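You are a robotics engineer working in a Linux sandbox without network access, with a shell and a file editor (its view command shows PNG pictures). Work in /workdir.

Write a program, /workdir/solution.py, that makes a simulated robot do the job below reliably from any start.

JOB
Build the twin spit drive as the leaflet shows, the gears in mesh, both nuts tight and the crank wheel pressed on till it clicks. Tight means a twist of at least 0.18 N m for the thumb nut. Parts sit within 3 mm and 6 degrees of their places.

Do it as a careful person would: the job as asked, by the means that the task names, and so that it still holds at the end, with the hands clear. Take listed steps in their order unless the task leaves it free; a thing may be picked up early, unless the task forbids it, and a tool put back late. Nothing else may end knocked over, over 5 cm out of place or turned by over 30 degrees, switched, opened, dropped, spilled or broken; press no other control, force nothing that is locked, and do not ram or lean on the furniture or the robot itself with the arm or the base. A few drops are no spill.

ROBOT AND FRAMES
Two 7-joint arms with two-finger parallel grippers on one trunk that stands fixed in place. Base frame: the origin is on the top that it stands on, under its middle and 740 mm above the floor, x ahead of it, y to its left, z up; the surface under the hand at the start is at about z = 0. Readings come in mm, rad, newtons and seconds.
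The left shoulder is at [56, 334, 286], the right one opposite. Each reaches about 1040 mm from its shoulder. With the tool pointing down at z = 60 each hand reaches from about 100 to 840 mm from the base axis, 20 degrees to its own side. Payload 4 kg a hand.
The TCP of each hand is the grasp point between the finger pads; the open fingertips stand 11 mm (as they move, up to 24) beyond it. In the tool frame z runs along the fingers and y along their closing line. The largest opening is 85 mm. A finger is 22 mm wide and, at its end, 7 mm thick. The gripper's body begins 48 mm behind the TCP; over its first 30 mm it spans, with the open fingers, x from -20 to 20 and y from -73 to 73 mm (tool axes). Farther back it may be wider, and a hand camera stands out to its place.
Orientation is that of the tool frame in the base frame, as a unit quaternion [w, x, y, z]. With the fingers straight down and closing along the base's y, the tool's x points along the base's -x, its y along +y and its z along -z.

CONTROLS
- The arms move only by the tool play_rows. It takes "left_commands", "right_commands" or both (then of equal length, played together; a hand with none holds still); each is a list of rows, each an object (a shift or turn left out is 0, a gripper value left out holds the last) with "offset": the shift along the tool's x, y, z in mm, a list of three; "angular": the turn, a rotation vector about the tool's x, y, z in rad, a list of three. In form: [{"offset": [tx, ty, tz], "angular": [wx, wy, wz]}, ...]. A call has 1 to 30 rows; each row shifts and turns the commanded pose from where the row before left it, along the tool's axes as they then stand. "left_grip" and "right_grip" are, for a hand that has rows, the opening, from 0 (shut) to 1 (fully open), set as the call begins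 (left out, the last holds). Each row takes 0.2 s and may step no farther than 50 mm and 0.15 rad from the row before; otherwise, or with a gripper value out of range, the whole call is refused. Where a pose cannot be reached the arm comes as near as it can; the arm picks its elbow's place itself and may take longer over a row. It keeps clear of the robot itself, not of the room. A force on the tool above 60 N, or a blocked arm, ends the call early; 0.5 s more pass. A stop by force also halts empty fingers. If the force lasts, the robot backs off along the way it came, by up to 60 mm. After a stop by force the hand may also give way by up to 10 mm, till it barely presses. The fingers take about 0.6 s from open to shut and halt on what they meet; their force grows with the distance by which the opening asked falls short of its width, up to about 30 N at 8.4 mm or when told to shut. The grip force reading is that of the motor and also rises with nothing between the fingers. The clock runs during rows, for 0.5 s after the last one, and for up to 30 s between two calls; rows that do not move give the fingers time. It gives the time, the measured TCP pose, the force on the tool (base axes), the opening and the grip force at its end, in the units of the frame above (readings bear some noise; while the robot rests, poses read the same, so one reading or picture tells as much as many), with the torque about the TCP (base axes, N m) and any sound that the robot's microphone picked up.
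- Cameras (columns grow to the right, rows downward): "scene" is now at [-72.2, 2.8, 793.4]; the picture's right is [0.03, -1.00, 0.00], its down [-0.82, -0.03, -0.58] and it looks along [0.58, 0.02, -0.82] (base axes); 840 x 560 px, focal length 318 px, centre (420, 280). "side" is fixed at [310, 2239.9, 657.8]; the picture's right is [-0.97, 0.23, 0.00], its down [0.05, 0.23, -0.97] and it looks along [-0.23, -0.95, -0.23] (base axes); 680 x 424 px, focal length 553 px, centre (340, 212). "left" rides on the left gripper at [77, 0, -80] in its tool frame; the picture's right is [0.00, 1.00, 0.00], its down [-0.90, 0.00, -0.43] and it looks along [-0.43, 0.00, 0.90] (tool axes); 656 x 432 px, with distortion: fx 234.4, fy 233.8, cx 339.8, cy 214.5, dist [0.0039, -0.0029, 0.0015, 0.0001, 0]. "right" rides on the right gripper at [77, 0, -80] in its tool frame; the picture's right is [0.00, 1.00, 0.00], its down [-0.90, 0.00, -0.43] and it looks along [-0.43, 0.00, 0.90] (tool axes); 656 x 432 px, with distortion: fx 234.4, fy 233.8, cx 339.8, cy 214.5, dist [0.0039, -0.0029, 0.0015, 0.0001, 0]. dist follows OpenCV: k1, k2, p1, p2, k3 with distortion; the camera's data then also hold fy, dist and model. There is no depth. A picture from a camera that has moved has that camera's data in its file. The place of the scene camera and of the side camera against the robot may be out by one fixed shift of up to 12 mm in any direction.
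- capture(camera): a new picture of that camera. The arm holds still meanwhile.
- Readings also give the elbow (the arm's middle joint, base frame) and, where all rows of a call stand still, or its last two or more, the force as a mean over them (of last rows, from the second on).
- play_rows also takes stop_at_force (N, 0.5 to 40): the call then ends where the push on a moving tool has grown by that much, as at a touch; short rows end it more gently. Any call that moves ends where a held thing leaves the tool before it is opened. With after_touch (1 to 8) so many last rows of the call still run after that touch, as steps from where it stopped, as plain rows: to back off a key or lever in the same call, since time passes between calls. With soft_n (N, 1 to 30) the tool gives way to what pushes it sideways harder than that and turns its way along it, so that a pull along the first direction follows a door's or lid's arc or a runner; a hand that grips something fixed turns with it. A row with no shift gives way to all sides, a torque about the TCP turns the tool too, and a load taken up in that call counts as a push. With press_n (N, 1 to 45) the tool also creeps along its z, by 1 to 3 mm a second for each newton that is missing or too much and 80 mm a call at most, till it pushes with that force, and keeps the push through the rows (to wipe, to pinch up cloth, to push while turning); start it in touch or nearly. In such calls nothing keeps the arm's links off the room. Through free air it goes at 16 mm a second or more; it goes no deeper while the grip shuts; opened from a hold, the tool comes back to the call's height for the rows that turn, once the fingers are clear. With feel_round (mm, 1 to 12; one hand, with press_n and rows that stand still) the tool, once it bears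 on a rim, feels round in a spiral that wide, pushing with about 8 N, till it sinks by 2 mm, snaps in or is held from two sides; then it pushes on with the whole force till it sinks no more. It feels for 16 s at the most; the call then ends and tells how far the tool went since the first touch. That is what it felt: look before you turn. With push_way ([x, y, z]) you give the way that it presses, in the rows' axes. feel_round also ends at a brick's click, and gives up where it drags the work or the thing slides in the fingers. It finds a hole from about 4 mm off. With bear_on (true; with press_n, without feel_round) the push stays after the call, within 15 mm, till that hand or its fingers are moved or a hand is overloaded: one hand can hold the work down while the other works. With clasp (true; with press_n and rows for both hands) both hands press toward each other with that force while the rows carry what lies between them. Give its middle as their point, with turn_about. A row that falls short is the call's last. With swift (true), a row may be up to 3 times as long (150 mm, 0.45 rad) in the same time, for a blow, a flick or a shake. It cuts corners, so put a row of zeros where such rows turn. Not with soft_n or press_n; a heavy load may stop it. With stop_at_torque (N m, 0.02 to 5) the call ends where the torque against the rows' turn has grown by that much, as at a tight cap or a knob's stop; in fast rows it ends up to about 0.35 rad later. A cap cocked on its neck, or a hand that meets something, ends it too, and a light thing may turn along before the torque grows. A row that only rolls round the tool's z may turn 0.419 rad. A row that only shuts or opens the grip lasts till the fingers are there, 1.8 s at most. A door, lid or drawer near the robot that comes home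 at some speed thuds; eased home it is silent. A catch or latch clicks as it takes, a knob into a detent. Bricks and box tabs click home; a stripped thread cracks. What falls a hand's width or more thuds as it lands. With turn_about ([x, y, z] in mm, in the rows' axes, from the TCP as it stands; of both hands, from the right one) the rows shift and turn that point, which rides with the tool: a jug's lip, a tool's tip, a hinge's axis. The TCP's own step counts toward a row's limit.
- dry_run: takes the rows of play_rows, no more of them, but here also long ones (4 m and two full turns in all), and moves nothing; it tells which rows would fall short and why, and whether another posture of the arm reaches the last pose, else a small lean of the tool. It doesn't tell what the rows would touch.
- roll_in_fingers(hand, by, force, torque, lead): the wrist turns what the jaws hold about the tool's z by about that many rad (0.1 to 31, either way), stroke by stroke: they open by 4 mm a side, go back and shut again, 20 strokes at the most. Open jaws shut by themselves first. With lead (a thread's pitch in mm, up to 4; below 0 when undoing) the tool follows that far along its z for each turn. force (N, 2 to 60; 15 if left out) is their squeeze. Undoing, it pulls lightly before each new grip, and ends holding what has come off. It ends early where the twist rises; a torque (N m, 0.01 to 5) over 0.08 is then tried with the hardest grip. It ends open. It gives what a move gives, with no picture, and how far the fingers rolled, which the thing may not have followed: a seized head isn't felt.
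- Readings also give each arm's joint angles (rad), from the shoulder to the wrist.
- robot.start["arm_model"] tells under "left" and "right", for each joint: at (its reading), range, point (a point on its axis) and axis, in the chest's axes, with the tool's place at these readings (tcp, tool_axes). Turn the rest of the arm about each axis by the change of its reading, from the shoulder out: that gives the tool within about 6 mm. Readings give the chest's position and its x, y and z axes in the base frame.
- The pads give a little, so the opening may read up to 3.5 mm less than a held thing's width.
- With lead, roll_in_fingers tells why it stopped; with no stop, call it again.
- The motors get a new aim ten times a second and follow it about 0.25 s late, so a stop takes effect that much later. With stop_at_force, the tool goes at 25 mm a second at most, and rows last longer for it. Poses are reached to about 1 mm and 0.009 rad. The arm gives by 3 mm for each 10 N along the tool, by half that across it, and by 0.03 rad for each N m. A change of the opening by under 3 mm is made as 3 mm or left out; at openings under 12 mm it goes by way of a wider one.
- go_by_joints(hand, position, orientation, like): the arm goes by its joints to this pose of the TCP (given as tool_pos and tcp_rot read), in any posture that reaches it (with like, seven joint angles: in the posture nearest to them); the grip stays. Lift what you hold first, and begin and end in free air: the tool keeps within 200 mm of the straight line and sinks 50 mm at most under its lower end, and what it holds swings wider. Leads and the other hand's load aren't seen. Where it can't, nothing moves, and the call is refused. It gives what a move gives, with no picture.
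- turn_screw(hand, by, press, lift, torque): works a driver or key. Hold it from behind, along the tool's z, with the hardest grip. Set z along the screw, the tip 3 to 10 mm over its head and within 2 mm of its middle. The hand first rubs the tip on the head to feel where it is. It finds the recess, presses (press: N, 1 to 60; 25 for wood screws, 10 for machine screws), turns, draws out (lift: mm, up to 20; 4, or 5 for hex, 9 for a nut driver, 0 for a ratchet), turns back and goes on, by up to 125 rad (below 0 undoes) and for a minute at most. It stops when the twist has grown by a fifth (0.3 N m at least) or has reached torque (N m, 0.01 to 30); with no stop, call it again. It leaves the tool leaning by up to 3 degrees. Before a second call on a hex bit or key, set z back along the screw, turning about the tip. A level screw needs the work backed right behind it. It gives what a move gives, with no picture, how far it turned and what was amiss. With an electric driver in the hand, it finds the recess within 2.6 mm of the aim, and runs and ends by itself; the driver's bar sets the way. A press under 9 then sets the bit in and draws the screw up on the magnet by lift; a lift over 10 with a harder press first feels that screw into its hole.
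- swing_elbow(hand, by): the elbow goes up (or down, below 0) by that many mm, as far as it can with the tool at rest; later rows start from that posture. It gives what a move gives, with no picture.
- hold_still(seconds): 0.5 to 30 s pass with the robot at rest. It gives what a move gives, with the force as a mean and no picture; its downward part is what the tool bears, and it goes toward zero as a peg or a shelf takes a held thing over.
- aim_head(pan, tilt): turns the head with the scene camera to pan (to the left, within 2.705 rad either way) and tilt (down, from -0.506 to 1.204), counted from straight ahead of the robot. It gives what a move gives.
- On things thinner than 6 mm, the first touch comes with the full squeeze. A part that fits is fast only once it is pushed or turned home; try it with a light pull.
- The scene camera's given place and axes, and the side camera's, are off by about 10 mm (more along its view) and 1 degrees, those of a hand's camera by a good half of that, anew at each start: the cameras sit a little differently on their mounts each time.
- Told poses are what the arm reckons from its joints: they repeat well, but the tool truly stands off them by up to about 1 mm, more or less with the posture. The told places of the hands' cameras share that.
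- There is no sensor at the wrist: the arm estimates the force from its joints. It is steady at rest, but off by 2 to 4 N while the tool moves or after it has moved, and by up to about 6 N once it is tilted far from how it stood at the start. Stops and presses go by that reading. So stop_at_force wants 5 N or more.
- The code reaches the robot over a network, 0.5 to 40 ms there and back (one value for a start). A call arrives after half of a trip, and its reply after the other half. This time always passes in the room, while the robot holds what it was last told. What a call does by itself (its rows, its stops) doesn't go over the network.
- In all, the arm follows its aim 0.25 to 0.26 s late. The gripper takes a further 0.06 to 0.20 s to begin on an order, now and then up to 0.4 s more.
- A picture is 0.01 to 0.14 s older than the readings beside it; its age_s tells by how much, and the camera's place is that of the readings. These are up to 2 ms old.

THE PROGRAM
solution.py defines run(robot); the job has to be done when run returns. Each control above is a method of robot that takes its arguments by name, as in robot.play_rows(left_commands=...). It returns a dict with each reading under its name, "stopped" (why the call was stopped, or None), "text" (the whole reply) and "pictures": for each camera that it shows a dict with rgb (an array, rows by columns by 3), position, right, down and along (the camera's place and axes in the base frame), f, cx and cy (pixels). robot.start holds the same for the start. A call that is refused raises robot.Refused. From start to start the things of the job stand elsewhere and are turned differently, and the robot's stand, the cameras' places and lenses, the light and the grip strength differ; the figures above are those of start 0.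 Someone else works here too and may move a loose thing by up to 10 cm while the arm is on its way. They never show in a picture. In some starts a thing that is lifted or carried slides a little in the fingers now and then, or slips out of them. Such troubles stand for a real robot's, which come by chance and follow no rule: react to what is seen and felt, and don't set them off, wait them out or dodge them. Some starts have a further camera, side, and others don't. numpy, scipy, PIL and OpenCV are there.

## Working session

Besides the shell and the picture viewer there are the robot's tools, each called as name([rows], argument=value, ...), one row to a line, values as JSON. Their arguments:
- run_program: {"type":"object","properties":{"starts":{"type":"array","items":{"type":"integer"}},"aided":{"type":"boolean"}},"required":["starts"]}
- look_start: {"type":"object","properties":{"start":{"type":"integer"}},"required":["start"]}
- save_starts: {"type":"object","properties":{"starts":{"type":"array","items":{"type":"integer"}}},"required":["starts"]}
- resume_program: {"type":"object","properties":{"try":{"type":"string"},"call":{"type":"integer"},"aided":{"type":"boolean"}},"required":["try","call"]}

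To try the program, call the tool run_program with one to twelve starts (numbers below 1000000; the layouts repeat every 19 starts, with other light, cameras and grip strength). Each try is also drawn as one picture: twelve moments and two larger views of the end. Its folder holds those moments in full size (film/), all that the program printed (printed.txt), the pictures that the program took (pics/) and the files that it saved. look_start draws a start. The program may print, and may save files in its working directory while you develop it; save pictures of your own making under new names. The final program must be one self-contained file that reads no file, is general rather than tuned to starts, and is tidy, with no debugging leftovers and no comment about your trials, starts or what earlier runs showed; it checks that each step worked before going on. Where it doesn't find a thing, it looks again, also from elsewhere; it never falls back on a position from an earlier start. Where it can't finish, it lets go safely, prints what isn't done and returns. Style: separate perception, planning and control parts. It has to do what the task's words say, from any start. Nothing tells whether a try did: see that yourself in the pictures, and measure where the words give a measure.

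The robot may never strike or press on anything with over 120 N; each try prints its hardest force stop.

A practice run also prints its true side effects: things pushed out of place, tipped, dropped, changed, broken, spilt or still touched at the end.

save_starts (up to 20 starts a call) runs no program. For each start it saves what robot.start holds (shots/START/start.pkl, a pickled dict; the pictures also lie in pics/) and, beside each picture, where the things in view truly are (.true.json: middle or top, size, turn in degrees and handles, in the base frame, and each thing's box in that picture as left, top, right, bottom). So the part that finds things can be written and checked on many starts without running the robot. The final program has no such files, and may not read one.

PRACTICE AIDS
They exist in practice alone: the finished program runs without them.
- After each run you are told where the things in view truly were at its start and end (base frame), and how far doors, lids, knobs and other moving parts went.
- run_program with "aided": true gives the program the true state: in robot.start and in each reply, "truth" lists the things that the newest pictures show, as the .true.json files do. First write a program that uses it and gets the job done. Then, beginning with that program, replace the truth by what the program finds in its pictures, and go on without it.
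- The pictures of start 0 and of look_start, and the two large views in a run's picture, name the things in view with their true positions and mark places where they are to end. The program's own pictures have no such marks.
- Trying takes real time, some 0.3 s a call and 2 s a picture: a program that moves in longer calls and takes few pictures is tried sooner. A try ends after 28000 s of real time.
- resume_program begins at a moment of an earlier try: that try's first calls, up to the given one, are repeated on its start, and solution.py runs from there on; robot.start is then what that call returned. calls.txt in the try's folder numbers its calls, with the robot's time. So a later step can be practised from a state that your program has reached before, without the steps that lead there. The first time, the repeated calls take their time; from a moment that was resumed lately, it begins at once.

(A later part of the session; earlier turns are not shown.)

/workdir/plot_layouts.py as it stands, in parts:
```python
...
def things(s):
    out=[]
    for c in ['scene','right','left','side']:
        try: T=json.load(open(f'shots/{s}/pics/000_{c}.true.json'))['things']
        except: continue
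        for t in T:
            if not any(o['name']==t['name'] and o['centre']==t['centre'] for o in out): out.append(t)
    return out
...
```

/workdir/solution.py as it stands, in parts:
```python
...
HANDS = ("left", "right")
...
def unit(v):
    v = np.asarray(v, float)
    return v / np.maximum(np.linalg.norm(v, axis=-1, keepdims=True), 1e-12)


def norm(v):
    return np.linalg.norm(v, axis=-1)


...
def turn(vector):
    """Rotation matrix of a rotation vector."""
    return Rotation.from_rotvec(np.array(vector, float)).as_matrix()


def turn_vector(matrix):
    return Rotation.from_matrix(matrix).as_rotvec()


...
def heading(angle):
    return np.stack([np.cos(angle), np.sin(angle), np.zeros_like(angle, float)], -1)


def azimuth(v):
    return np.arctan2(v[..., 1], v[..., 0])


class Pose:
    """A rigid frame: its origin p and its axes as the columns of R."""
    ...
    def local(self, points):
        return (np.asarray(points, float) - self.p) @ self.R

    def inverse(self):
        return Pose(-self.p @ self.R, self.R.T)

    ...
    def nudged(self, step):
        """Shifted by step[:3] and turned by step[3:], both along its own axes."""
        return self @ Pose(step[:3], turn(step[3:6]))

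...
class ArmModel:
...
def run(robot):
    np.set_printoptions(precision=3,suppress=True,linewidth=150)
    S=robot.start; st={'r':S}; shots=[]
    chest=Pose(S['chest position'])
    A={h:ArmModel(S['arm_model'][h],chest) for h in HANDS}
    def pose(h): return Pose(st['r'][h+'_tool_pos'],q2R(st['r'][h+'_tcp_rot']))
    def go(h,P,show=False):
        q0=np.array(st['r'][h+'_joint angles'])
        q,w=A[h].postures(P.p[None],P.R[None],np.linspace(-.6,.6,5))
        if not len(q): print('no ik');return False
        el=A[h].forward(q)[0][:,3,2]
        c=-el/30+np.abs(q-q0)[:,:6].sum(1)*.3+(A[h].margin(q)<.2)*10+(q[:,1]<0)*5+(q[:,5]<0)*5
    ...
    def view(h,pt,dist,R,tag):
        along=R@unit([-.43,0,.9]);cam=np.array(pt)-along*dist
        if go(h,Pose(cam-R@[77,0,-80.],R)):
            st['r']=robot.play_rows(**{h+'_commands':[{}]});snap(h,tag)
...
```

View /workdir/v/a.png

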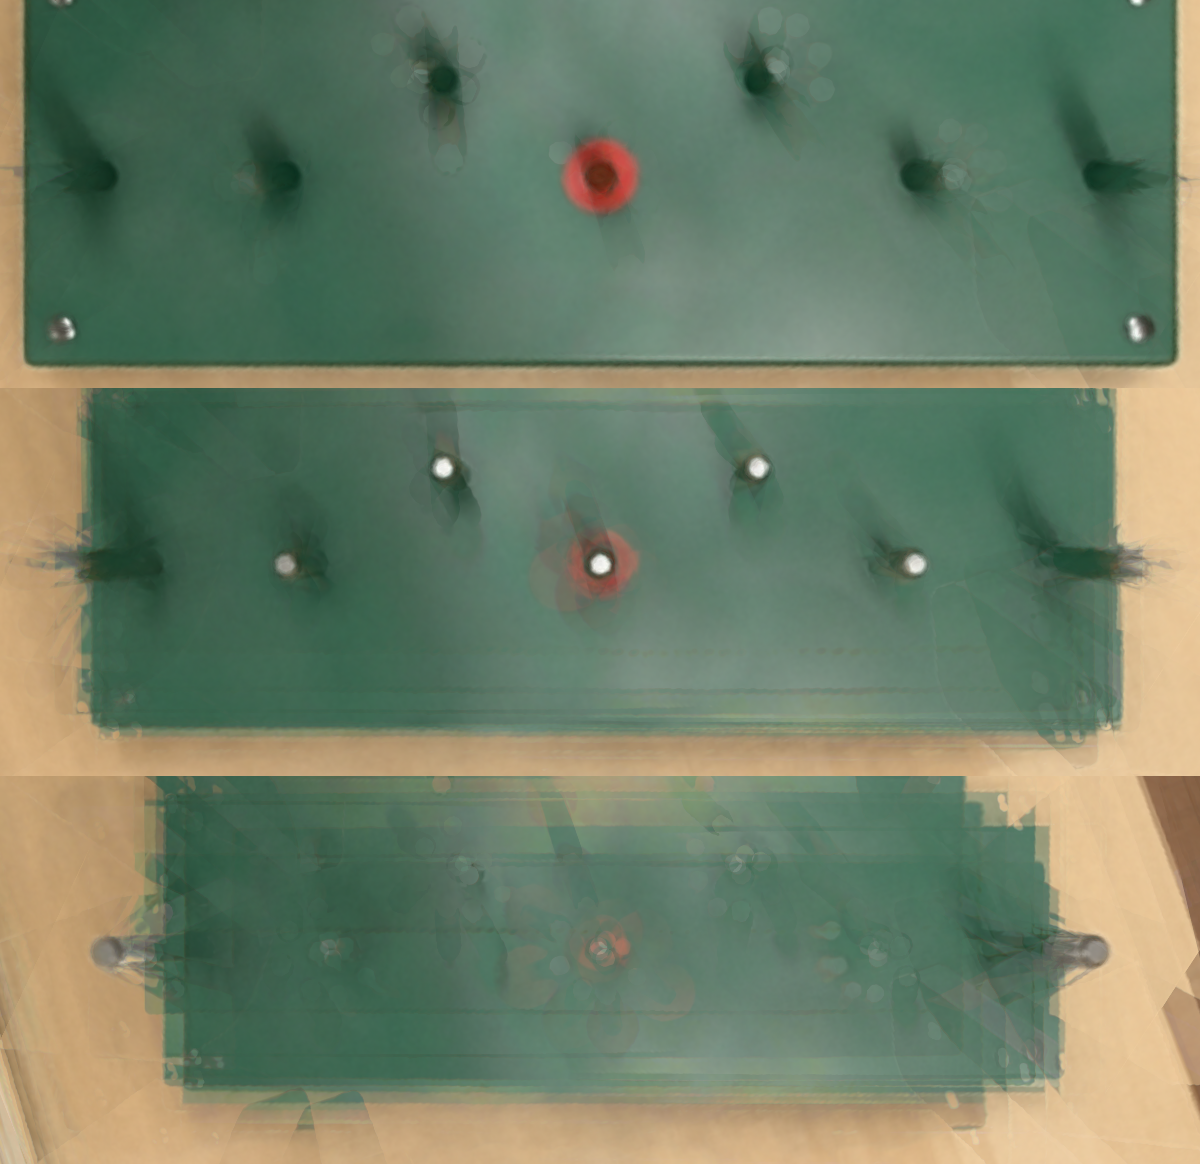

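```bash
cd /workdir
cat > src/20_camera.py <<'E'
# ======================================================================================
# Perception: cameras and the fitting of shapes to edges
# ======================================================================================

CAMERA_MOUNT = Pose([77, 0, -80], turn(Y * -0.4451) @ turn(Z * np.pi / 2))


def fingertip(opening):
    """How far the fingertips stand beyond the TCP: they swing on links as they close."""
    return 57.15 * np.sqrt(1 - (opening / 114.3 - 0.103) ** 2) - 32.85


def finger_boxes(opening):
    """Pads, finger links and knuckles as boxes (low corner, high corner) in the tool frame."""
    half, tip = opening / 2, fingertip(opening)
    one = [((-11, half, tip - 38), (11, half + 7.5, tip)),
           ((-8, half + 7, tip - 38), (8, half + 10, tip - 17)),
           ((-14, half + 2, tip - 70), (14, half + 22, tip - 36)),
           ((-20, max(0.0, half - 18), -60), (20, half + 33, tip - 52))]
    return one + [((lo[0], -hi[1], lo[2]), (hi[0], -lo[1], hi[2])) for lo, hi in one]


def box_corners(low, high):
    return np.array(np.meshgrid(*zip(low, high)), float).reshape(3, -1).T


class Lens:
    """How a camera truly sits against its told place."""

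    def __init__(self):
        self.error = np.zeros(6)
        self.calibrated = False


class View:
    """One picture with its camera's data. A hand's picture knows the opening of its fingers."""

    def __init__(self, picture, lens, opening=None):
        self.rgb = np.ascontiguousarray(picture["rgb"])
        self.told = Pose(picture["position"], np.column_stack([picture[k] for k in ("right", "down", "along")]))
        self.focal = np.array([picture["f"], picture.get("fy", picture["f"])])
        self.middle = np.array([picture["cx"], picture["cy"]])
        self.dist = np.array(picture.get("dist", np.zeros(5)), float)
        self.lens, self.opening = lens, opening
        self._cache = {}

    def _kept(self, key, make):
        if key not in self._cache:
            self._cache[key] = make()
        return self._cache[key]

    @property
    def pose(self):
        return self._kept(("pose", self.lens.error.tobytes()), lambda: self.told.nudged(self.lens.error))

    @property
    def tool(self):
        return self.told @ CAMERA_MOUNT.inverse()

    def project(self, points, pose=None):
        seen = (pose or self.pose).local(points)
        depth = np.maximum(seen[..., 2], 1.0)
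        x, y = np.clip(seen[..., 0] / depth, -3, 3), np.clip(seen[..., 1] / depth, -3, 3)
        k1, k2, p1, p2, k3 = self.dist
        r2 = x * x + y * y
        gain = 1 + r2 * (k1 + r2 * (k2 + r2 * k3))
        bent = [x * gain + 2 * p1 * x * y + p2 * (r2 + 2 * x * x), y * gain + p1 * (r2 + 2 * y * y) + 2 * p2 * x * y]
        return np.where(seen[..., 2:] > 1, np.stack(bent, -1) * self.focal + self.middle, -1e3)

    def scale(self, point):
        """Pixels for a millimetre at that point."""
        return self.focal[0] / max(self.pose.local(point)[2], 1.0)

    @property
    def clear(self):
        """1 for each pixel that the hand's own fingers do not cover."""
        return self._kept(("clear", self.lens.error.tobytes()), self._find_clear)

    def _find_clear(self):
        covered = np.zeros(self.rgb.shape[:2], np.uint8)
        if self.opening is not None:
            for box in finger_boxes(self.opening) + [((-24, -45, -60), (24, 45, -44))]:
                corners = np.round(self.project(self.tool(box_corners(*box)))).astype(np.int32)
                cv2.fillConvexPoly(covered, cv2.convexHull(corners), 1)
        covered[[0, -1]] = covered[:, [0, -1]] = 1
        width = 5 if self.lens.calibrated else 25
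        return 1 - cv2.dilate(covered, np.ones((width, width), np.uint8))

    def shows(self, points):
        return sample(self.clear, self.project(points), cv2.INTER_NEAREST) > 0

    @property
    def slopes(self):
        """Colour gradients along the rows and the columns, raised where the picture is dark."""
        return self._kept("slopes", self._find_slopes)

    def _find_slopes(self):
        smooth = cv2.GaussianBlur(self.rgb.astype(np.float32), (0, 0), 0.7)
        gain = 10 / np.sqrt(cv2.GaussianBlur(smooth.max(2), (0, 0), 6) + 12)[..., None]
        return [cv2.Scharr(smooth, cv2.CV_32F, *order) / 32 * gain for order in ((1, 0), (0, 1))]


def sample(image, pixels, how=cv2.INTER_LINEAR):
    """The image's values at these pixels, zero outside it."""
    flat = np.asarray(pixels, np.float32).reshape(-1, 2)
    padded = np.concatenate([flat, np.zeros((-len(flat) % 256 or 256, 2), np.float32)]).reshape(-1, 256, 2)
    values = cv2.remap(image, padded, None, how).reshape(-1, *image.shape[2:])[:len(flat)]
    return values.reshape(pixels.shape[:-1] + image.shape[2:])


class Prism:
    """A star-shaped outline drawn up from one height to another, or a hole of that shape."""

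    def __init__(self, outline, low, high, centre=(0, 0), hole=False, ends="low high", fine=False):
        self.outline = np.array(outline, float)
        self.low, self.high, self.centre = low, high, np.array(centre, float)
        self.hole, self.ends, self.fine = hole, ends, fine
        self.tangents = unit(np.roll(self.outline, -1, 0) - np.roll(self.outline, 1, 0))
        self.normals = self.tangents[:, ::-1] * [1, -1]
        self.angles, self.radii = azimuth(self.outline), norm(self.outline)

    @classmethod
    def round(cls, radius, low, high, lobes=0, depth=0.0, **more):
        angles = np.linspace(0, 2 * np.pi, 4 * lobes or int(np.clip(radius * 4, 20, 80)), endpoint=False)
        radii = radius - depth * (1 - np.cos(lobes * angles)) / 2
        return cls(heading(angles)[:, :2] * radii[:, None], low, high, **more)

    @classmethod
    def block(cls, length, width, low, high, spacing=5, **more):
        corners = np.array([[1, -1], [1, 1], [-1, 1], [-1, -1], [1, -1]]) * [length / 2, width / 2]
        sides = [np.linspace(a, b, int(norm(b - a) / spacing) + 1, endpoint=False) for a, b in zip(corners, corners[1:])]
        return cls(np.concatenate(sides), low, high, **more)

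    def holds(self, points, slack=0.0):
        flat = points[..., :2] - self.centre
        inside = (points[..., 2] > self.low - slack) & (points[..., 2] < self.high + slack)
        inside &= norm(flat) < self.radii.max() + slack
        edge = np.interp(azimuth(flat[inside]), self.angles, self.radii, period=2 * np.pi)
        inside[inside] = norm(flat[inside]) < edge + slack
        return inside

    def edges(self, eye):
        """Points and directions of the rims and side lines that face an eye."""
        flat = self.outline + self.centre
        facing = ((eye[:2] - flat) * self.normals).sum(1) > 0
        points, tangents = [np.zeros((0, 3))], [np.zeros((0, 3))]
        for end, z, open_to_eye in (("low", self.low, eye[2] < self.low), ("high", self.high, eye[2] > self.high)):
            keep = (facing & (not self.hole)) | open_to_eye
            if end in self.ends:
                points.append(np.column_stack([flat[keep], np.full(keep.sum(), z)]))
                tangents.append(np.column_stack([self.tangents[keep], np.zeros(keep.sum())]))
        if not self.hole and not self.fine:
            heights = np.arange(self.low + 1.5, self.high - 1, 1.5)
            for i in np.flatnonzero(facing != np.roll(facing, 1)):
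                points.append(np.column_stack([np.tile((flat[i] + flat[i - 1]) / 2, (len(heights), 1)), heights]))
                tangents.append(np.tile(Z, (len(heights), 1)))
        return np.concatenate(points), np.concatenate(tangents)


class Shape:
    """A thing made of prisms, in its own frame with z up from its foot."""

    def __init__(self, *prisms):
        self.prisms = prisms
        self.solids = [p for p in prisms if not p.hole]

    def holds(self, points, slack=0.0):
        return np.any([p.holds(points, slack) for p in self.solids], 0)

    def edges(self, eye):
        points, tangents = (np.concatenate(a) for a in zip(*(p.edges(eye) for p in self.prisms)))
        sight = points[:, None] + unit(eye - points)[:, None] * np.geomspace(1.5, 70, 18)[:, None]
        free = ~self.holds(sight, -0.3).any(1)
        return points[free], tangents[free]


@dataclass
class Matches:
    """Points of a shape, with the edges that one view shows near them."""
    view: View
    points: np.ndarray
    pixels: np.ndarray
    normals: np.ndarray
    weights: np.ndarray

    def misses(self, pose, camera=None):
        return ((self.view.project(pose(self.points), camera) - self.pixels) * self.normals).sum(1)


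def match_edges(view, shape, pose, reach, hidden=None):
    """Searches across each visible edge of the shape, up to reach pixels, for an edge in the picture."""
    points, tangents = shape.edges(pose.local(view.pose.p))
    keep = view.shows(pose(points))
    if hidden is not None:
        keep &= ~hidden(pose(points), view.pose.p)
    points, tangents = points[keep], tangents[keep]
    pixels = view.project(pose(points))
    along = unit(view.project(pose(points + 0.2 * tangents)) - pixels)
    normals = along[:, ::-1] * [1, -1]
    steps = np.arange(-reach - 0.5, reach + 0.6, 0.5)
    line = pixels[:, None] + steps[:, None] * normals[:, None]
    dx, dy = (sample(slope, line, cv2.INTER_CUBIC) for slope in view.slopes)
    across, lengthwise = (norm(dx * d[:, :1, None] + dy * d[:, 1:, None]) for d in (normals, along))
    strength = np.maximum(across - lengthwise, 0)[:, 1:-1]
    peak = (across[:, 1:-1] >= across[:, 2:]) & (across[:, 1:-1] > across[:, :-2])
    best = np.argmax(peak * np.sqrt(strength) * np.exp(-(steps[1:-1] / reach) ** 2), 1)
    rows = np.arange(len(points))
    before, at, after = (across[rows, best + k] for k in range(3))
    offset = steps[best + 1] + 0.25 * (before - after) / np.minimum(before - 2 * at + after, -1e-6)
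    strength = (peak * strength)[rows, best]
    weights = strength ** 2 / (strength ** 2 + 4.0 ** 2)
    return Matches(view, points, pixels + np.clip(offset, -reach, reach)[:, None] * normals, normals, weights)


def descend(residuals, start, weights, tolerance, prior, rounds=3):
    """Robust Gauss-Newton steps; prior gives residuals that are never discounted. Also gives the covariance."""
    x = np.array(start, float)
    for _ in range(rounds):
        r, p = residuals(x), prior(x)
        tries = x + 1e-4 * np.eye(len(x))
        J = np.column_stack([residuals(t) - r for t in tries]) / 1e-4
        K = np.column_stack([prior(t) - p for t in tries]) / 1e-4
        w = weights / (1 + (r / tolerance) ** 2) ** 2
        H = J.T @ (J * w[:, None]) + K.T @ K + 1e-6 * np.eye(len(x))
        x -= np.linalg.solve(H, J.T @ (w * r) + K.T @ p)
    return x, np.linalg.inv(H)


def agreement(matches, pose, tolerance=1.0):
    """The share of a shape's visible edges that the pictures bear out."""
    values = [m.weights * np.exp(-(m.misses(pose) / tolerance) ** 2) for m in matches]
    return float(np.concatenate(values).sum() / max(sum(map(len, values)), 25))


def fit_shape(views, shape, pose, give, reaches=(5, 3, 2, 2), hidden=None):
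    """Moves a shape onto its edges in the views. give: how far it may shift and turn along its own axes.
    Returns the pose and its agreement."""
    give, step = np.array(give, float), np.zeros(6)
    free = np.eye(6)[give > 0]
    for reach in reaches:
        matches = [match_edges(v, shape, pose.nudged(step), reach, hidden) for v in views]

        def misses(x):
            moved = pose.nudged(x @ free)
            return np.concatenate([m.misses(moved) for m in matches])

        x, _ = descend(misses, free @ step, np.concatenate([m.weights for m in matches]), 0.6 * reach,
                       lambda x: x / give[give > 0], rounds=2)
        step = x @ free
    return pose.nudged(step), agreement(matches, pose.nudged(step))


E
cat > dev/common.py <<'E'
import glob,pickle,sys,os,json,time
_src=''.join(open(f).read() for f in sorted(glob.glob('/workdir/src/*.py')))
open('/tmp/allsrc.py','w').write(_src)
sys.path.insert(0,'/tmp');sys.path.insert(0,'/workdir')
from allsrc import *
np.set_printoptions(precision=3,suppress=True,linewidth=170)
def draw(view,items,centre=None,size=45,out=300,gamma=.7):
    """items: (shape,pose,colour); crop round a 3D centre, size in mm"""
    im=(255*(view.rgb[...,::-1]/255.)**gamma).astype('u1')
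    if centre is None: k=out;o=np.zeros(2);W,H=int(im.shape[1]*k),int(im.shape[0]*k)
    else:
        c=view.project(np.array(centre,float));h=size*view.scale(np.array(centre,float));k=out/(2*h);o=c-h;W=H=out
    im=cv2.warpAffine(im,np.array([[k,0,-o[0]*k],[0,k,-o[1]*k]]),(W,H),flags=cv2.INTER_CUBIC)
    for sh,po,col in items:
        pts=sh.edges(po.local(view.pose.p))[0] if hasattr(sh,'edges') else np.array(sh,float)
        pts=po(pts);pts=pts[view.shows(pts)]
        for u in (view.project(pts)-o)*k: cv2.circle(im,(int(u[0]*16),int(u[1]*16)),12,col,-1,cv2.LINE_AA,4)
    return im
def sheet(ims,cols,name='v/a.png'):
    H=max(i.shape[0] for i in ims);W=max(i.shape[1] for i in ims)
    ims=[cv2.copyMakeBorder(i,0,H-i.shape[0],0,W-i.shape[1],0) for i in ims]
    ims=list(ims)+[np.zeros_like(ims[0])]*(-len(ims)%cols)
    cv2.imwrite('/workdir/'+name,np.vstack([np.hstack(ims[i:i+cols]) for i in range(0,len(ims),cols)]))
def label(im,t):
    cv2.putText(im,str(t),(3,14),0,.45,(0,0,0),3);cv2.putText(im,str(t),(3,14),0,.45,(0,255,255),1);return im
def joint_fit(views,items,lens=None,reaches=(4,3,2,2)):
    """items: list of [make(params)->Shape, params, pose, give]; fits shape parameters too"""
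    for reach in reaches:
        sizes=[len(i[1])+6 for i in items];off=np.r_[0,np.cumsum(sizes)]
        M=[]
        for k,(mk,par,pose,give) in enumerate(items):
            sh=mk(par)
            for v in views:
                m=match_edges(v,sh,pose,reach)
                if len(m.points)<10: continue
                # derivative of the points by the shape parameters, through the nearest outline point
                def cloud(s): 
                    return np.concatenate([np.c_[p.outline+p.centre,np.full(len(p.outline),z)] for p in s.prisms for z in (p.low,p.high)])
                base=cloud(sh);idx=norm(m.points[:,None]-base[None]).argmin(1)
                D=np.stack([(cloud(mk(np.array(par)+1e-3*e))-base)[idx]/1e-3 for e in np.eye(len(par))],-1) if len(par) else np.zeros((len(idx),3,0))
                M.append((k,m,D))
        def res(x):
            out=[]
            for k,m,D in M:
                y=x[off[k]:off[k+1]];po=items[k][2].nudged(y[:6])
                cam=m.view.told.nudged(m.view.lens.error+x[-6:]) if lens is m.view.lens else None
                out.append(((m.view.project(po(m.points+D@y[6:]),cam)-m.pixels)*m.normals).sum(1))
            return np.concatenate(out)
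        sig=np.concatenate([np.r_[np.maximum(i[3],1e-5),np.full(len(i[1]),2.)] for i in items]+[[10,10,10,.02,.02,.02]])
        x,C=descend(res,np.zeros(off[-1]+6),np.concatenate([m.weights for _,m,_ in M]),.5*reach,lambda x:x/sig)
        r=res(x)
        for k,i in enumerate(items):
            y=x[off[k]:off[k+1]];i[2]=i[2].nudged(y[:6]);i[1]=np.array(i[1])+y[6:]
        if lens: lens.error=lens.error+x[-6:]
    print('median miss',np.median(np.abs(r)),len(r),lens.error if lens else '')
    for i in items: print('  ',i[2].p,round(np.degrees(i[2].yaw),2),round(np.degrees(i[2].tilt),2),i[1])
E
cat > dev/m2.py <<'E'
from common import *
S=pickle.load(open('runs/004_start16/shots.pkl','rb'));S3=pickle.load(open('runs/003_start16/shots.pkl','rb'))
L={h:Lens() for h in HANDS}
V=[View(s[2]['pictures'][s[1]],L[s[1]],s[3][s[1]+'_grip_width']) for s in S]
V3=[View(s[2]['pictures'][s[1]],L[s[1]],85) for s in S3]
def q2R(q): return Rotation.from_quat([q[1],q[2],q[3],q[0]]).as_matrix()
d=[np.r_[v.tool.local(s[3][s[1]+'_tool_pos']),turn_vector(v.tool.R.T@q2R(s[3][s[1]+'_tcp_rot']))*1000] for v,s in zip(V,S)]
print(np.mean(d,0),np.std(d,0))
L['right'].error=np.array([.62,5.9,13.7,-.011,.008,-.013]);L['right'].calibrated=True
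def plate(p):
    return Shape(Prism.round(p[0],13,p[1],centre=(0,p[2]),ends='high',fine=True),
      *[Prism.round(p[3],13,p[4],centre=(s*x,y),ends='high',fine=True) for s,x,y in((1,0,p[2]),(1,p[5],p[2]),(-1,p[5],p[2]),(1,p[6],p[7]),(-1,p[6],p[7]))],
      *[Prism.round(p[8],13,p[9],centre=(s*p[10],p[2]),ends='high',fine=True) for s in(1,-1)],
      *[Prism.round(p[11],13,p[12],centre=(s*p[13],t*p[14]),ends='high',fine=True) for s in(1,-1) for t in(1,-1)],
      Prism(Prism.block(290,104,3,13).outline*[p[15]/145,p[16]/52],p[18],p[17],fine=True))
if __name__=='__main__':
  it=[[plate,[9,13.5,-4,2.5,35.5,78.7,39.3,20.2,3,60,123.7,3.3,13.8,135,42,144.5,51.6,13,4],Pose([487.76,31.02,0],turn(Z*-.357)),[3,3,0,0,0,.02]]]
  joint_fit(V[:12]+V3[:6],it,L['right'],(3,2,2,2,2))
  ims=[draw(v,[(plate(it[0][1]),it[0][2],(0,255,255))],it[0][2]([x,0,20]),60,450) for v,x in((V[3],-100),(V[5],100),(V3[0],0))]
  for i in(12,15):
    im=draw(V[i],[],None,out=1);im[V[i].clear-cv2.erode(V[i].clear,np.ones((3,3)))>0]=(0,0,255);ims.append(im[:,100:550])
  sheet(ims,3)
E
python3 dev/m2.py
```

```text
[ 0.041  0.029 -0.209 -0.461  0.09  -0.194] [0.319 0.386 0.321 1.264 1.35  0.825]
median miss 0.27956950163922434 6992 [-0.34   5.212 12.931 -0.014  0.011 -0.014]
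   [487.748  31.096   0.   ] -20.29 0.0 [  9.043  14.81   -4.067   2.346  36.653  78.506  39.266  19.984   3.017  60.143 124.048   3.235  15.032 134.301  42.028 144.522  51.786  13.249   6.058]
```

View /workdir/v/a.png

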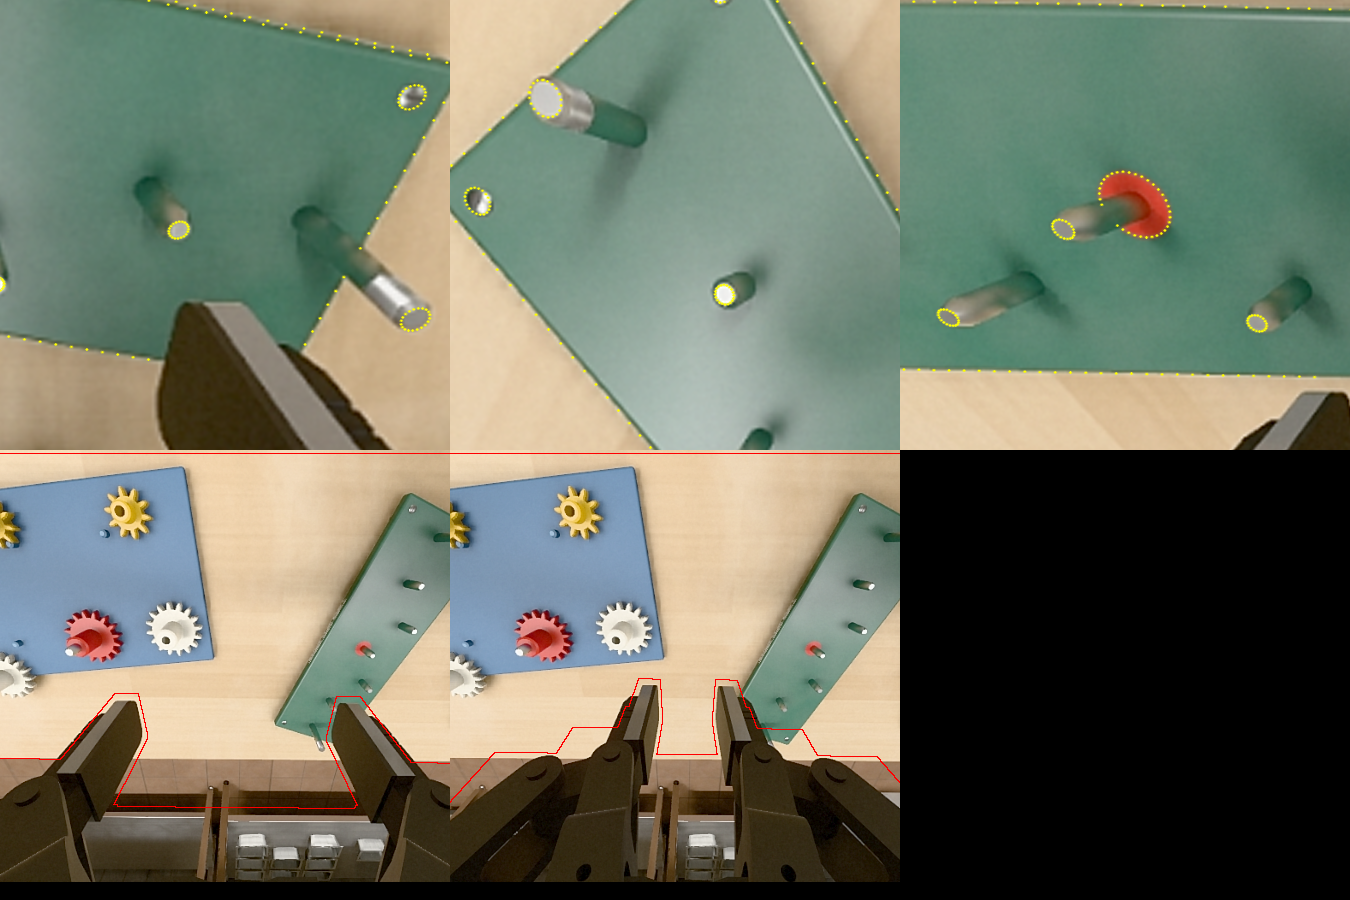

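```bash
cd /workdir; cat > dev/m3.py <<'E'
from m2 import *
L['right'].error=np.array([-.34,5.2,12.93,-.014,.011,-.014])
def rect(vs,pose,z,hx,hy,k):
    gx,gy=np.meshgrid(np.arange(-hx,hx,1/k),np.arange(hy,-hy,-1/k));acc=[]
    for v in vs:
        u=v.project(pose(np.stack([gx,gy,gx*0+z],-1)))
        a=sample(v.rgb,u,cv2.INTER_CUBIC).astype('f4');a[sample(v.clear,u)==0]=np.nan;acc.append(a)
    return (255*(np.nan_to_num(np.nanmedian(acc,0))/255)**.7).astype('u1')[...,::-1].copy()
def bridge(p): return Shape(Prism(Prism.block(276,42,0,8).outline*[p[0]/138,p[1]/21],0,8,fine=True,ends='high'),*[Prism.round(r,0,8,centre=(x,0),hole=True,ends='high') for r,x in((p[2],0),(p[2],p[3]),(p[2],-p[3]),(p[4],p[5]),(p[4],-p[5]))])
def board(p): return Shape(Prism(Prism.block(270,190,0,8).outline*[p[0]/135,p[1]/95],1,p[2],fine=True,ends='high'))
LV=V[31:]+V3[18:]
import warnings;warnings.simplefilter('ignore')
it=[[bridge,[138,21,11,78.5,4.7,124],Pose([443,307,20],turn(Z*np.radians(99))),[2,2,.001,0,0,.02]],[board,[135,95,10],Pose([500,316,0],turn(Z*np.radians(99))),[2,2,0,0,0,.02]]]
joint_fit(LV,it,L['left'],(16,12,8,6,4,3,2,2))
L['left'].calibrated=True
it2=[[board,[131,95,10],Pose([427,-290,0],turn(Z*np.radians(96))),[2,2,0,0,0,.02]]]
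joint_fit(V[22:31]+V3[9:18],it2,None,(6,4,3,2,2))
if __name__=='__main__':
  a=rect(LV,it[1][2],18,150,110,3);b=rect(V[22:31]+V3[9:18],it2[0][2],18,150,110,3)
  c=np.hstack([rect(V3[10:11],Pose([476,-284,0]),20,33,33,5),rect(V3[16:17],Pose([366,-349,0]),20,33,33,5)])
  d=np.hstack([rect(V3[19:20],Pose([533,437,0]),24,33,33,5),rect(V3[22:23],Pose([554,362,0]),24,33,33,5)])
  sheet([a,b,np.vstack([c,d]),rect(LV,it[1][2],20,150,110,3)],2)
E
python3 dev/m3.py
```

```text
[ 0.041  0.029 -0.209 -0.461  0.09  -0.194] [0.319 0.386 0.321 1.264 1.35  0.825]
median miss 0.33075204184377704 5874 [-1.758  3.195  9.176  0.004  0.008  0.003]
   [443.191 306.861  19.999] 99.11 0.0 [138.364  21.158  11.858  78.683  -0.    119.521]
   [500.554 316.001  -0.   ] 99.12 0.0 [135.062  94.923   8.639]
median miss 0.3161447321055623 1848 
   [ 426.584 -289.914   -0.   ] 96.3 0.0 [131.162  94.991   8.01 ]
```

View /workdir/v/a.png

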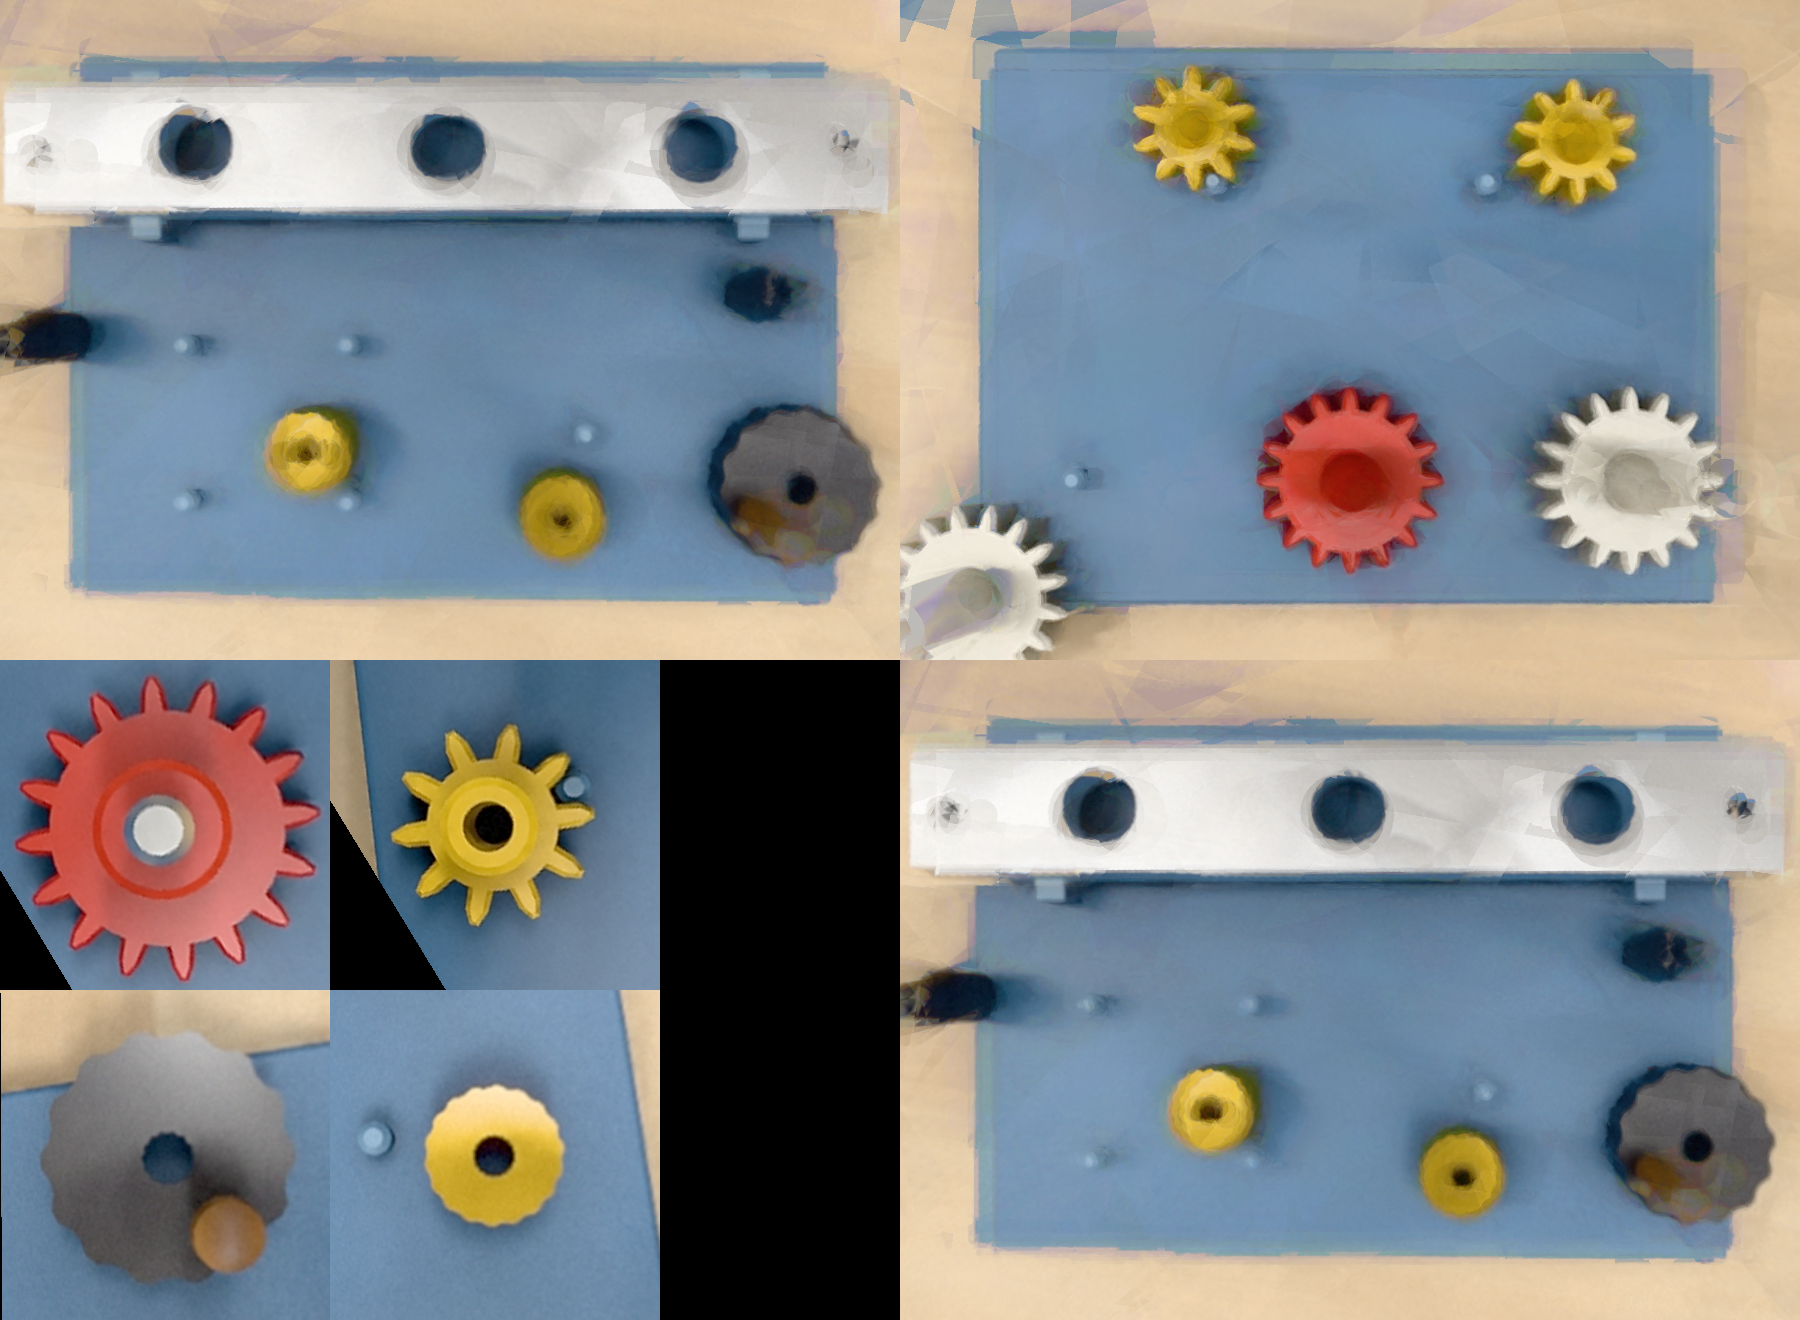

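```bash
cd /workdir; cat > dev/m4.py <<'E'
from m3 import *
RV=V[22:31]+V3[9:18]
def teeth(n,root,tip,w0,w1,w2):
    mid=(root+tip)/2;pts=[]
    for k in range(n):
        a=2*np.pi*k/n;R=turn(Z*a)[:2,:2]
        side=[(root+.6,w0),((root+mid)/2,w0*.5+w1*.5+.1),(mid,w1),((mid+tip)/2,w1*.55+w2*.45),(tip-.3,w2)]
        pts+=[R@[r,-w] for r,w in side]+[R@[tip,0]]+[R@[r,w] for r,w in side[::-1]]
        pts+=[root*heading(a+2*np.pi/n*t)[:2] for t in(.35,.5,.65)]
    return np.array(pts)
def spit(p): return Shape(Prism(teeth(16,*p[:5]),p[5],p[6],fine=True),Prism.round(p[7],p[6],p[8]),Prism.round(p[9],p[8],p[10],hole=True,ends='high'))
def idler(p): return Shape(Prism(teeth(10,*p[:5]),p[5],p[6],fine=True),Prism.round(p[7],p[6],p[8]),Prism.round(p[9],p[8],p[10],hole=True,ends='high'))
def drive(p): return Shape(Prism(teeth(16,*p[:5]),p[5],p[6],fine=True),Prism.round(p[7],p[6],p[8]),Prism.round(p[9],p[8]+1,p[10]-3,ends=''),Prism.round(p[11],p[10]-3,p[10],ends='high',fine=True))
def nut(p): return Shape(Prism.round(p[0],p[1],p[2],fine=False),Prism.round(p[3],0,p[2],hole=True,ends='high'))
def crank(p,n=0): return Shape(Prism.round(p[0],p[1],p[2],lobes=n,depth=1.6 if n else 0,fine=bool(n)),Prism.round(p[3],0,p[2],hole=True,ends='high'),Prism.round(p[4],p[2],p[5],centre=(p[6],0)))
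def best(vs,sh,c,period,n=12):
    r=[fit_shape(vs,sh,Pose(c,turn(Z*a)),[2,2,0,0,0,.2],(4,2)) for a in np.arange(n)*period/n]
    b=max(r,key=lambda t:t[1]);print('agree',round(b[1],2));return b[0]
near=lambda vs,c:[v for v in vs if norm(v.pose.p-c)<190 and v.shows(np.array([c],float))[0]]
ims=[]
for mk,par,c,per,vs in[(spit,[23.5,31,2.2,2,.7,1,9,10,40,4.4,41],[529,-404,10],np.pi/8,RV),(spit,[23.5,31,2.2,2,.7,1,9,10,40,4.4,41],[466,-192,10],np.pi/8,RV),(drive,[23.5,31,2.2,2,.7,1,9,10,35,4.5,50,3],[476,-284,10],np.pi/8,RV),(idler,[13,20.7,2,2,.7,1,9,8,23,4.4,24],[366,-349,10],np.pi/5,RV),(idler,[13,20.7,2,2,.7,1,9,8,23,4.4,24],[356,-222,10],np.pi/5,RV),
   (nut,[13.6,0,14,4],[554,362,10],1,LV),(nut,[9,0,25,5.5],[472,416,10],1,LV),(crank,[24.5,0,14,5,5.5,33,15],[533,437,10],2*np.pi,LV)]:
    vs=near(vs,c);po=best(vs,mk(par),c,per,4 if per<2 else 16)
    it=[[mk,par,po,[2,2,0,0,0,.1]]];joint_fit(vs,it,None,(3,2,2,2))
    ims+=[draw(v,[(mk(it[0][1]),it[0][2],(0,255,0))],it[0][2]([0,0,15]),38,300) for v in(vs[0],vs[len(vs)//2],vs[-1])]
for n in(10,12,13,14,15,16):
    sh=crank(it[0][1]+np.r_[.8,np.zeros(6)],n);r=[]
    for a in np.arange(4)*np.pi/2/n:
        s2=Shape(Prism(sh.prisms[0].outline@turn(Z*a)[:2,:2].T,0,14,fine=True,ends='high'));r.append(fit_shape(vs,s2,it[0][2],[.3,.3,0,0,0,.001],(2,))[1])
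    print(n,np.round(r,2))
it=[[bridge,[138,21,11.8,78.5,4.7,124],Pose([443.2,306.9,20],turn(Z*np.radians(99.1))),[2,2,.001,0,0,.02]]];joint_fit(LV,it,None,(2,2))
sheet(ims,6)
E
python3 dev/m4.py | tail -n +7
```

```text
agree 0.47
median miss 0.4183715641584138 1208 
   [ 528.706 -404.506   10.   ] 18.18 0.0 [23.797 30.908  2.646  2.26   0.834  1.335  8.644 10.011 37.379  4.237 41.123]
agree 0.54
median miss 0.378887994218068 2293 
   [ 466.06 -191.94   10.  ] 6.41 0.0 [23.761 30.677  2.292  1.883  0.741  0.259  9.254 11.04  39.1    4.232 40.655]
agree 0.46
median miss 0.3928080085393416 4160 
   [ 476.331 -284.554   10.   ] 6.28 0.0 [23.665 30.483  1.941  1.472  0.599 -0.221  9.623 11.011 36.109  4.998 49.573  3.419]
agree 0.44
median miss 0.2463605984901049 968 
   [ 365.367 -348.918   10.   ] 7.08 0.0 [13.459 20.724  2.478  2.318  0.925  1.613  8.361  8.6   22.979  4.294 24.57 ]
agree 0.54
median miss 0.3584521708086741 1717 
   [ 355.637 -222.297   10.   ] 9.43 0.0 [13.238 19.829  1.688  1.487  0.695 -0.223  9.385  8.564 22.456  4.232 24.004]
agree 0.58
median miss 0.3926979610371553 1471 
   [554.064 362.192  10.   ] 25.22 0.0 [13.905  4.153 13.945  3.924]
agree 0.66
median miss 0.4044701020394462 1137 
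   [472.298 416.201  10.   ] 24.93 0.0 [ 8.957 -0.031 25.116  5.295]
agree 0.26
median miss 1.076750553351235 1730 
   [532.857 436.612  10.   ] -47.17 0.0 [25.247  0.983 12.684  5.034  5.719 32.398 15.698]
10 [0.26 0.26 0.27 0.24]
12 [0.27 0.24 0.26 0.25]
13 [0.27 0.24 0.27 0.24]
14 [0.31 0.21 0.18 0.31]
15 [0.24 0.22 0.27 0.27]
16 [0.23 0.26 0.24 0.26]
median miss 0.2991621363922666 3962 
   [443.191 306.867  20.   ] 99.11 0.0 [138.332  21.152  11.852  78.673   4.669 124.269]
```

View /workdir/v/a.png

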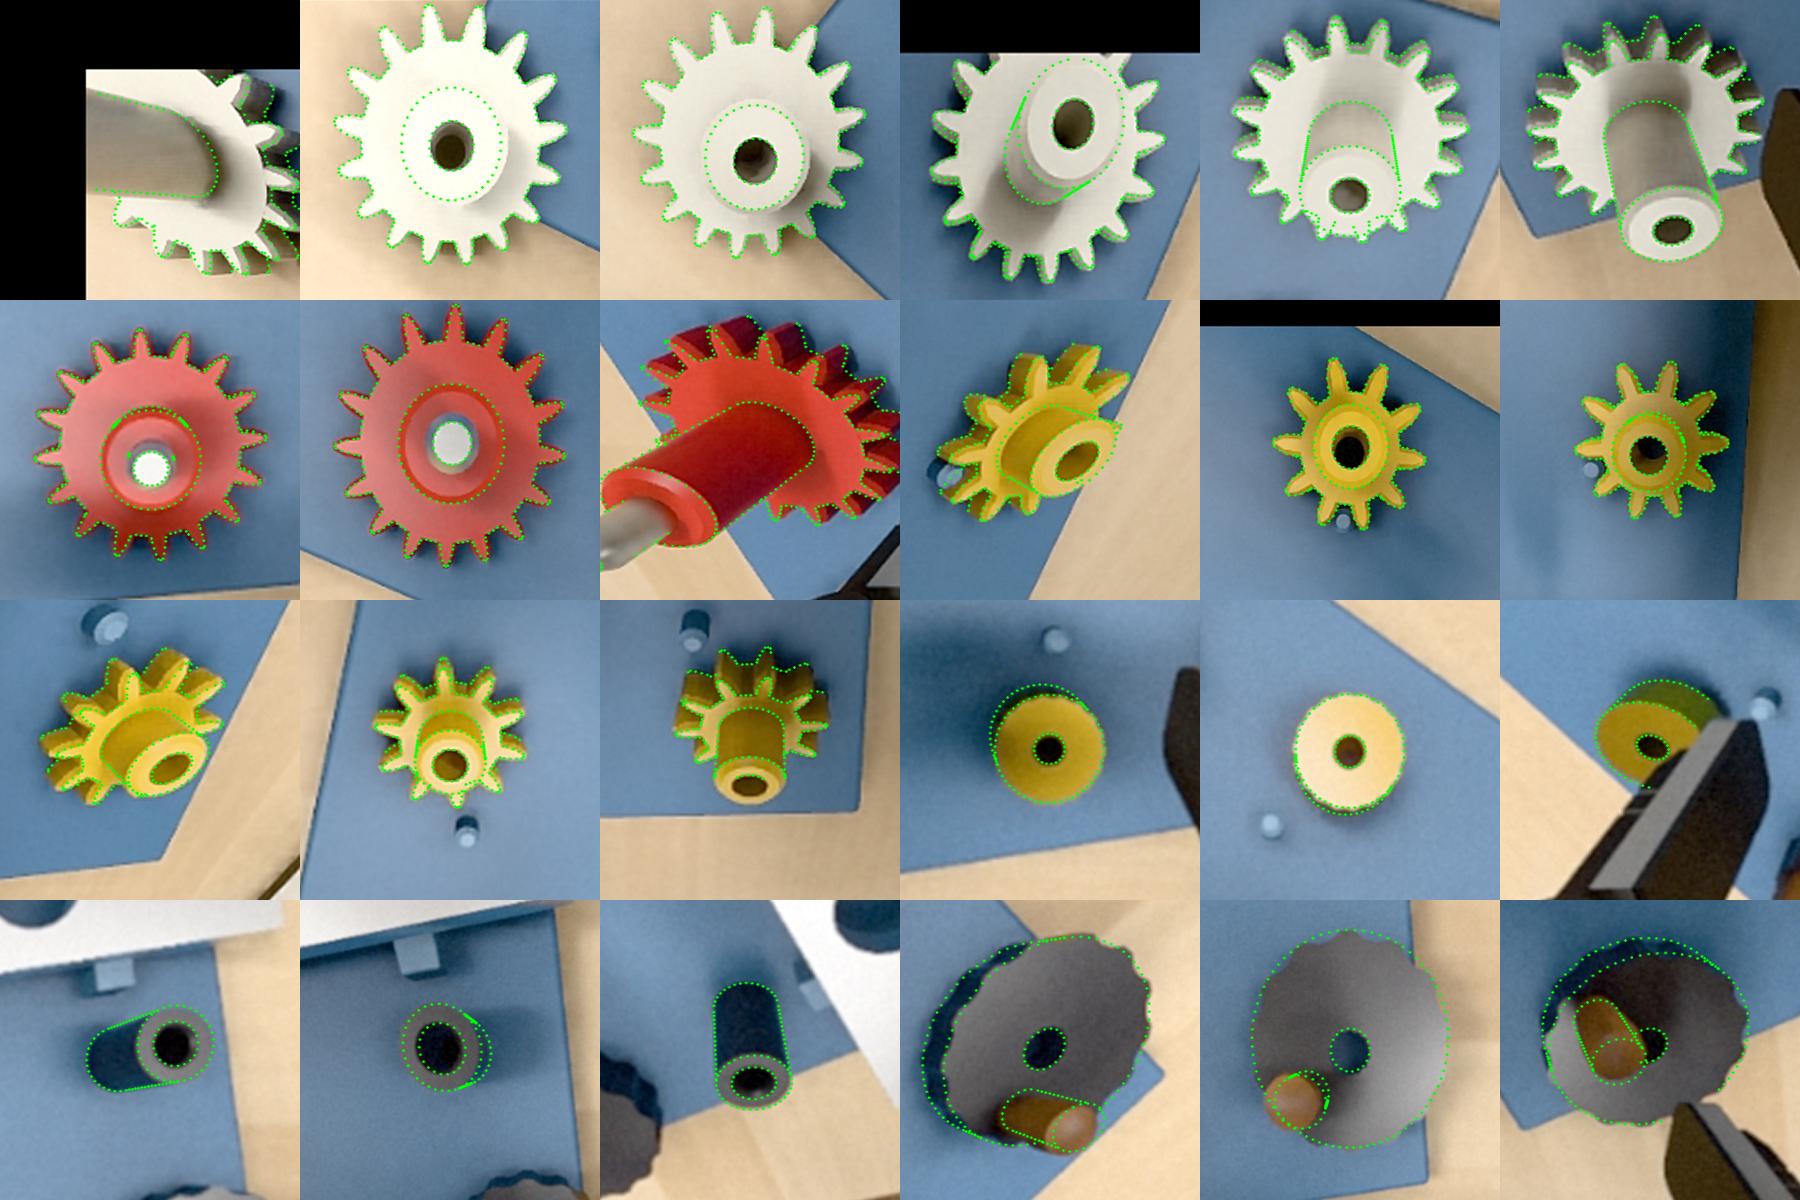

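save_starts(starts=[20,21,22,23,24,25,26,27,28,29,30,31,32,33,34,35,36,37])

```text
shots/20: start.pkl, pics/000_scene.true.json, pics/000_right.true.json, pics/000_left.true.json, pics/000_side.true.json
shots/21: start.pkl, pics/000_scene.true.json, pics/000_right.true.json, pics/000_left.true.json, pics/000_side.true.json
shots/22: start.pkl, pics/000_scene.true.json, pics/000_right.true.json, pics/000_left.true.json, pics/000_side.true.json
shots/23: start.pkl, pics/000_scene.true.json, pics/000_right.true.json, pics/000_left.true.json, pics/000_side.true.json
shots/24: start.pkl, pics/000_scene.true.json, pics/000_right.true.json, pics/000_left.true.json, pics/000_side.true.json
shots/25: start.pkl, pics/000_scene.true.json, pics/000_right.true.json, pics/000_left.true.json, pics/000_side.true.json
shots/26: start.pkl, pics/000_scene.true.json, pics/000_right.true.json, pics/000_left.true.json, pics/000_side.true.json
shots/27: start.pkl, pics/000_scene.true.json, pics/000_right.true.json, pics/000_left.true.json, pics/000_side.true.json
shots/28: start.pkl, pics/000_scene.true.json, pics/000_right.true.json, pics/000_left.true.json, pics/000_side.true.json
shots/29: start.pkl, pics/000_scene.true.json, pics/000_right.true.json, pics/000_left.true.json, pics/000_side.true.json
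shots/30: start.pkl, pics/000_scene.true.json, pics/000_right.true.json, pics/000_left.true.json, pics/000_side.true.json
shots/31: start.pkl, pics/000_scene.true.json, pics/000_right.true.json, pics/000_left.true.json, pics/000_side.true.json
shots/32: start.pkl, pics/000_scene.true.json, pics/000_right.true.json, pics/000_left.true.json, pics/000_side.true.json
shots/33: start.pkl, pics/000_scene.true.json, pics/000_right.true.json, pics/000_left.true.json, pics/000_side.true.json
shots/34: start.pkl, pics/000_scene.true.json, pics/000_right.true.json, pics/000_left.true.json, pics/000_side.true.json
shots/35: start.pkl, pics/000_scene.true.json, pics/000_right.true.json, pics/000_left.true.json, pics/000_side.true.json
shots/36: start.pkl, pics/000_scene.true.json, pics/000_right.true.json, pics/000_left.true.json, pics/000_side.true.json
shots/37: start.pkl, pics/000_scene.true.json, pics/000_right.true.json, pics/000_left.true.json, pics/000_side.true.json
```

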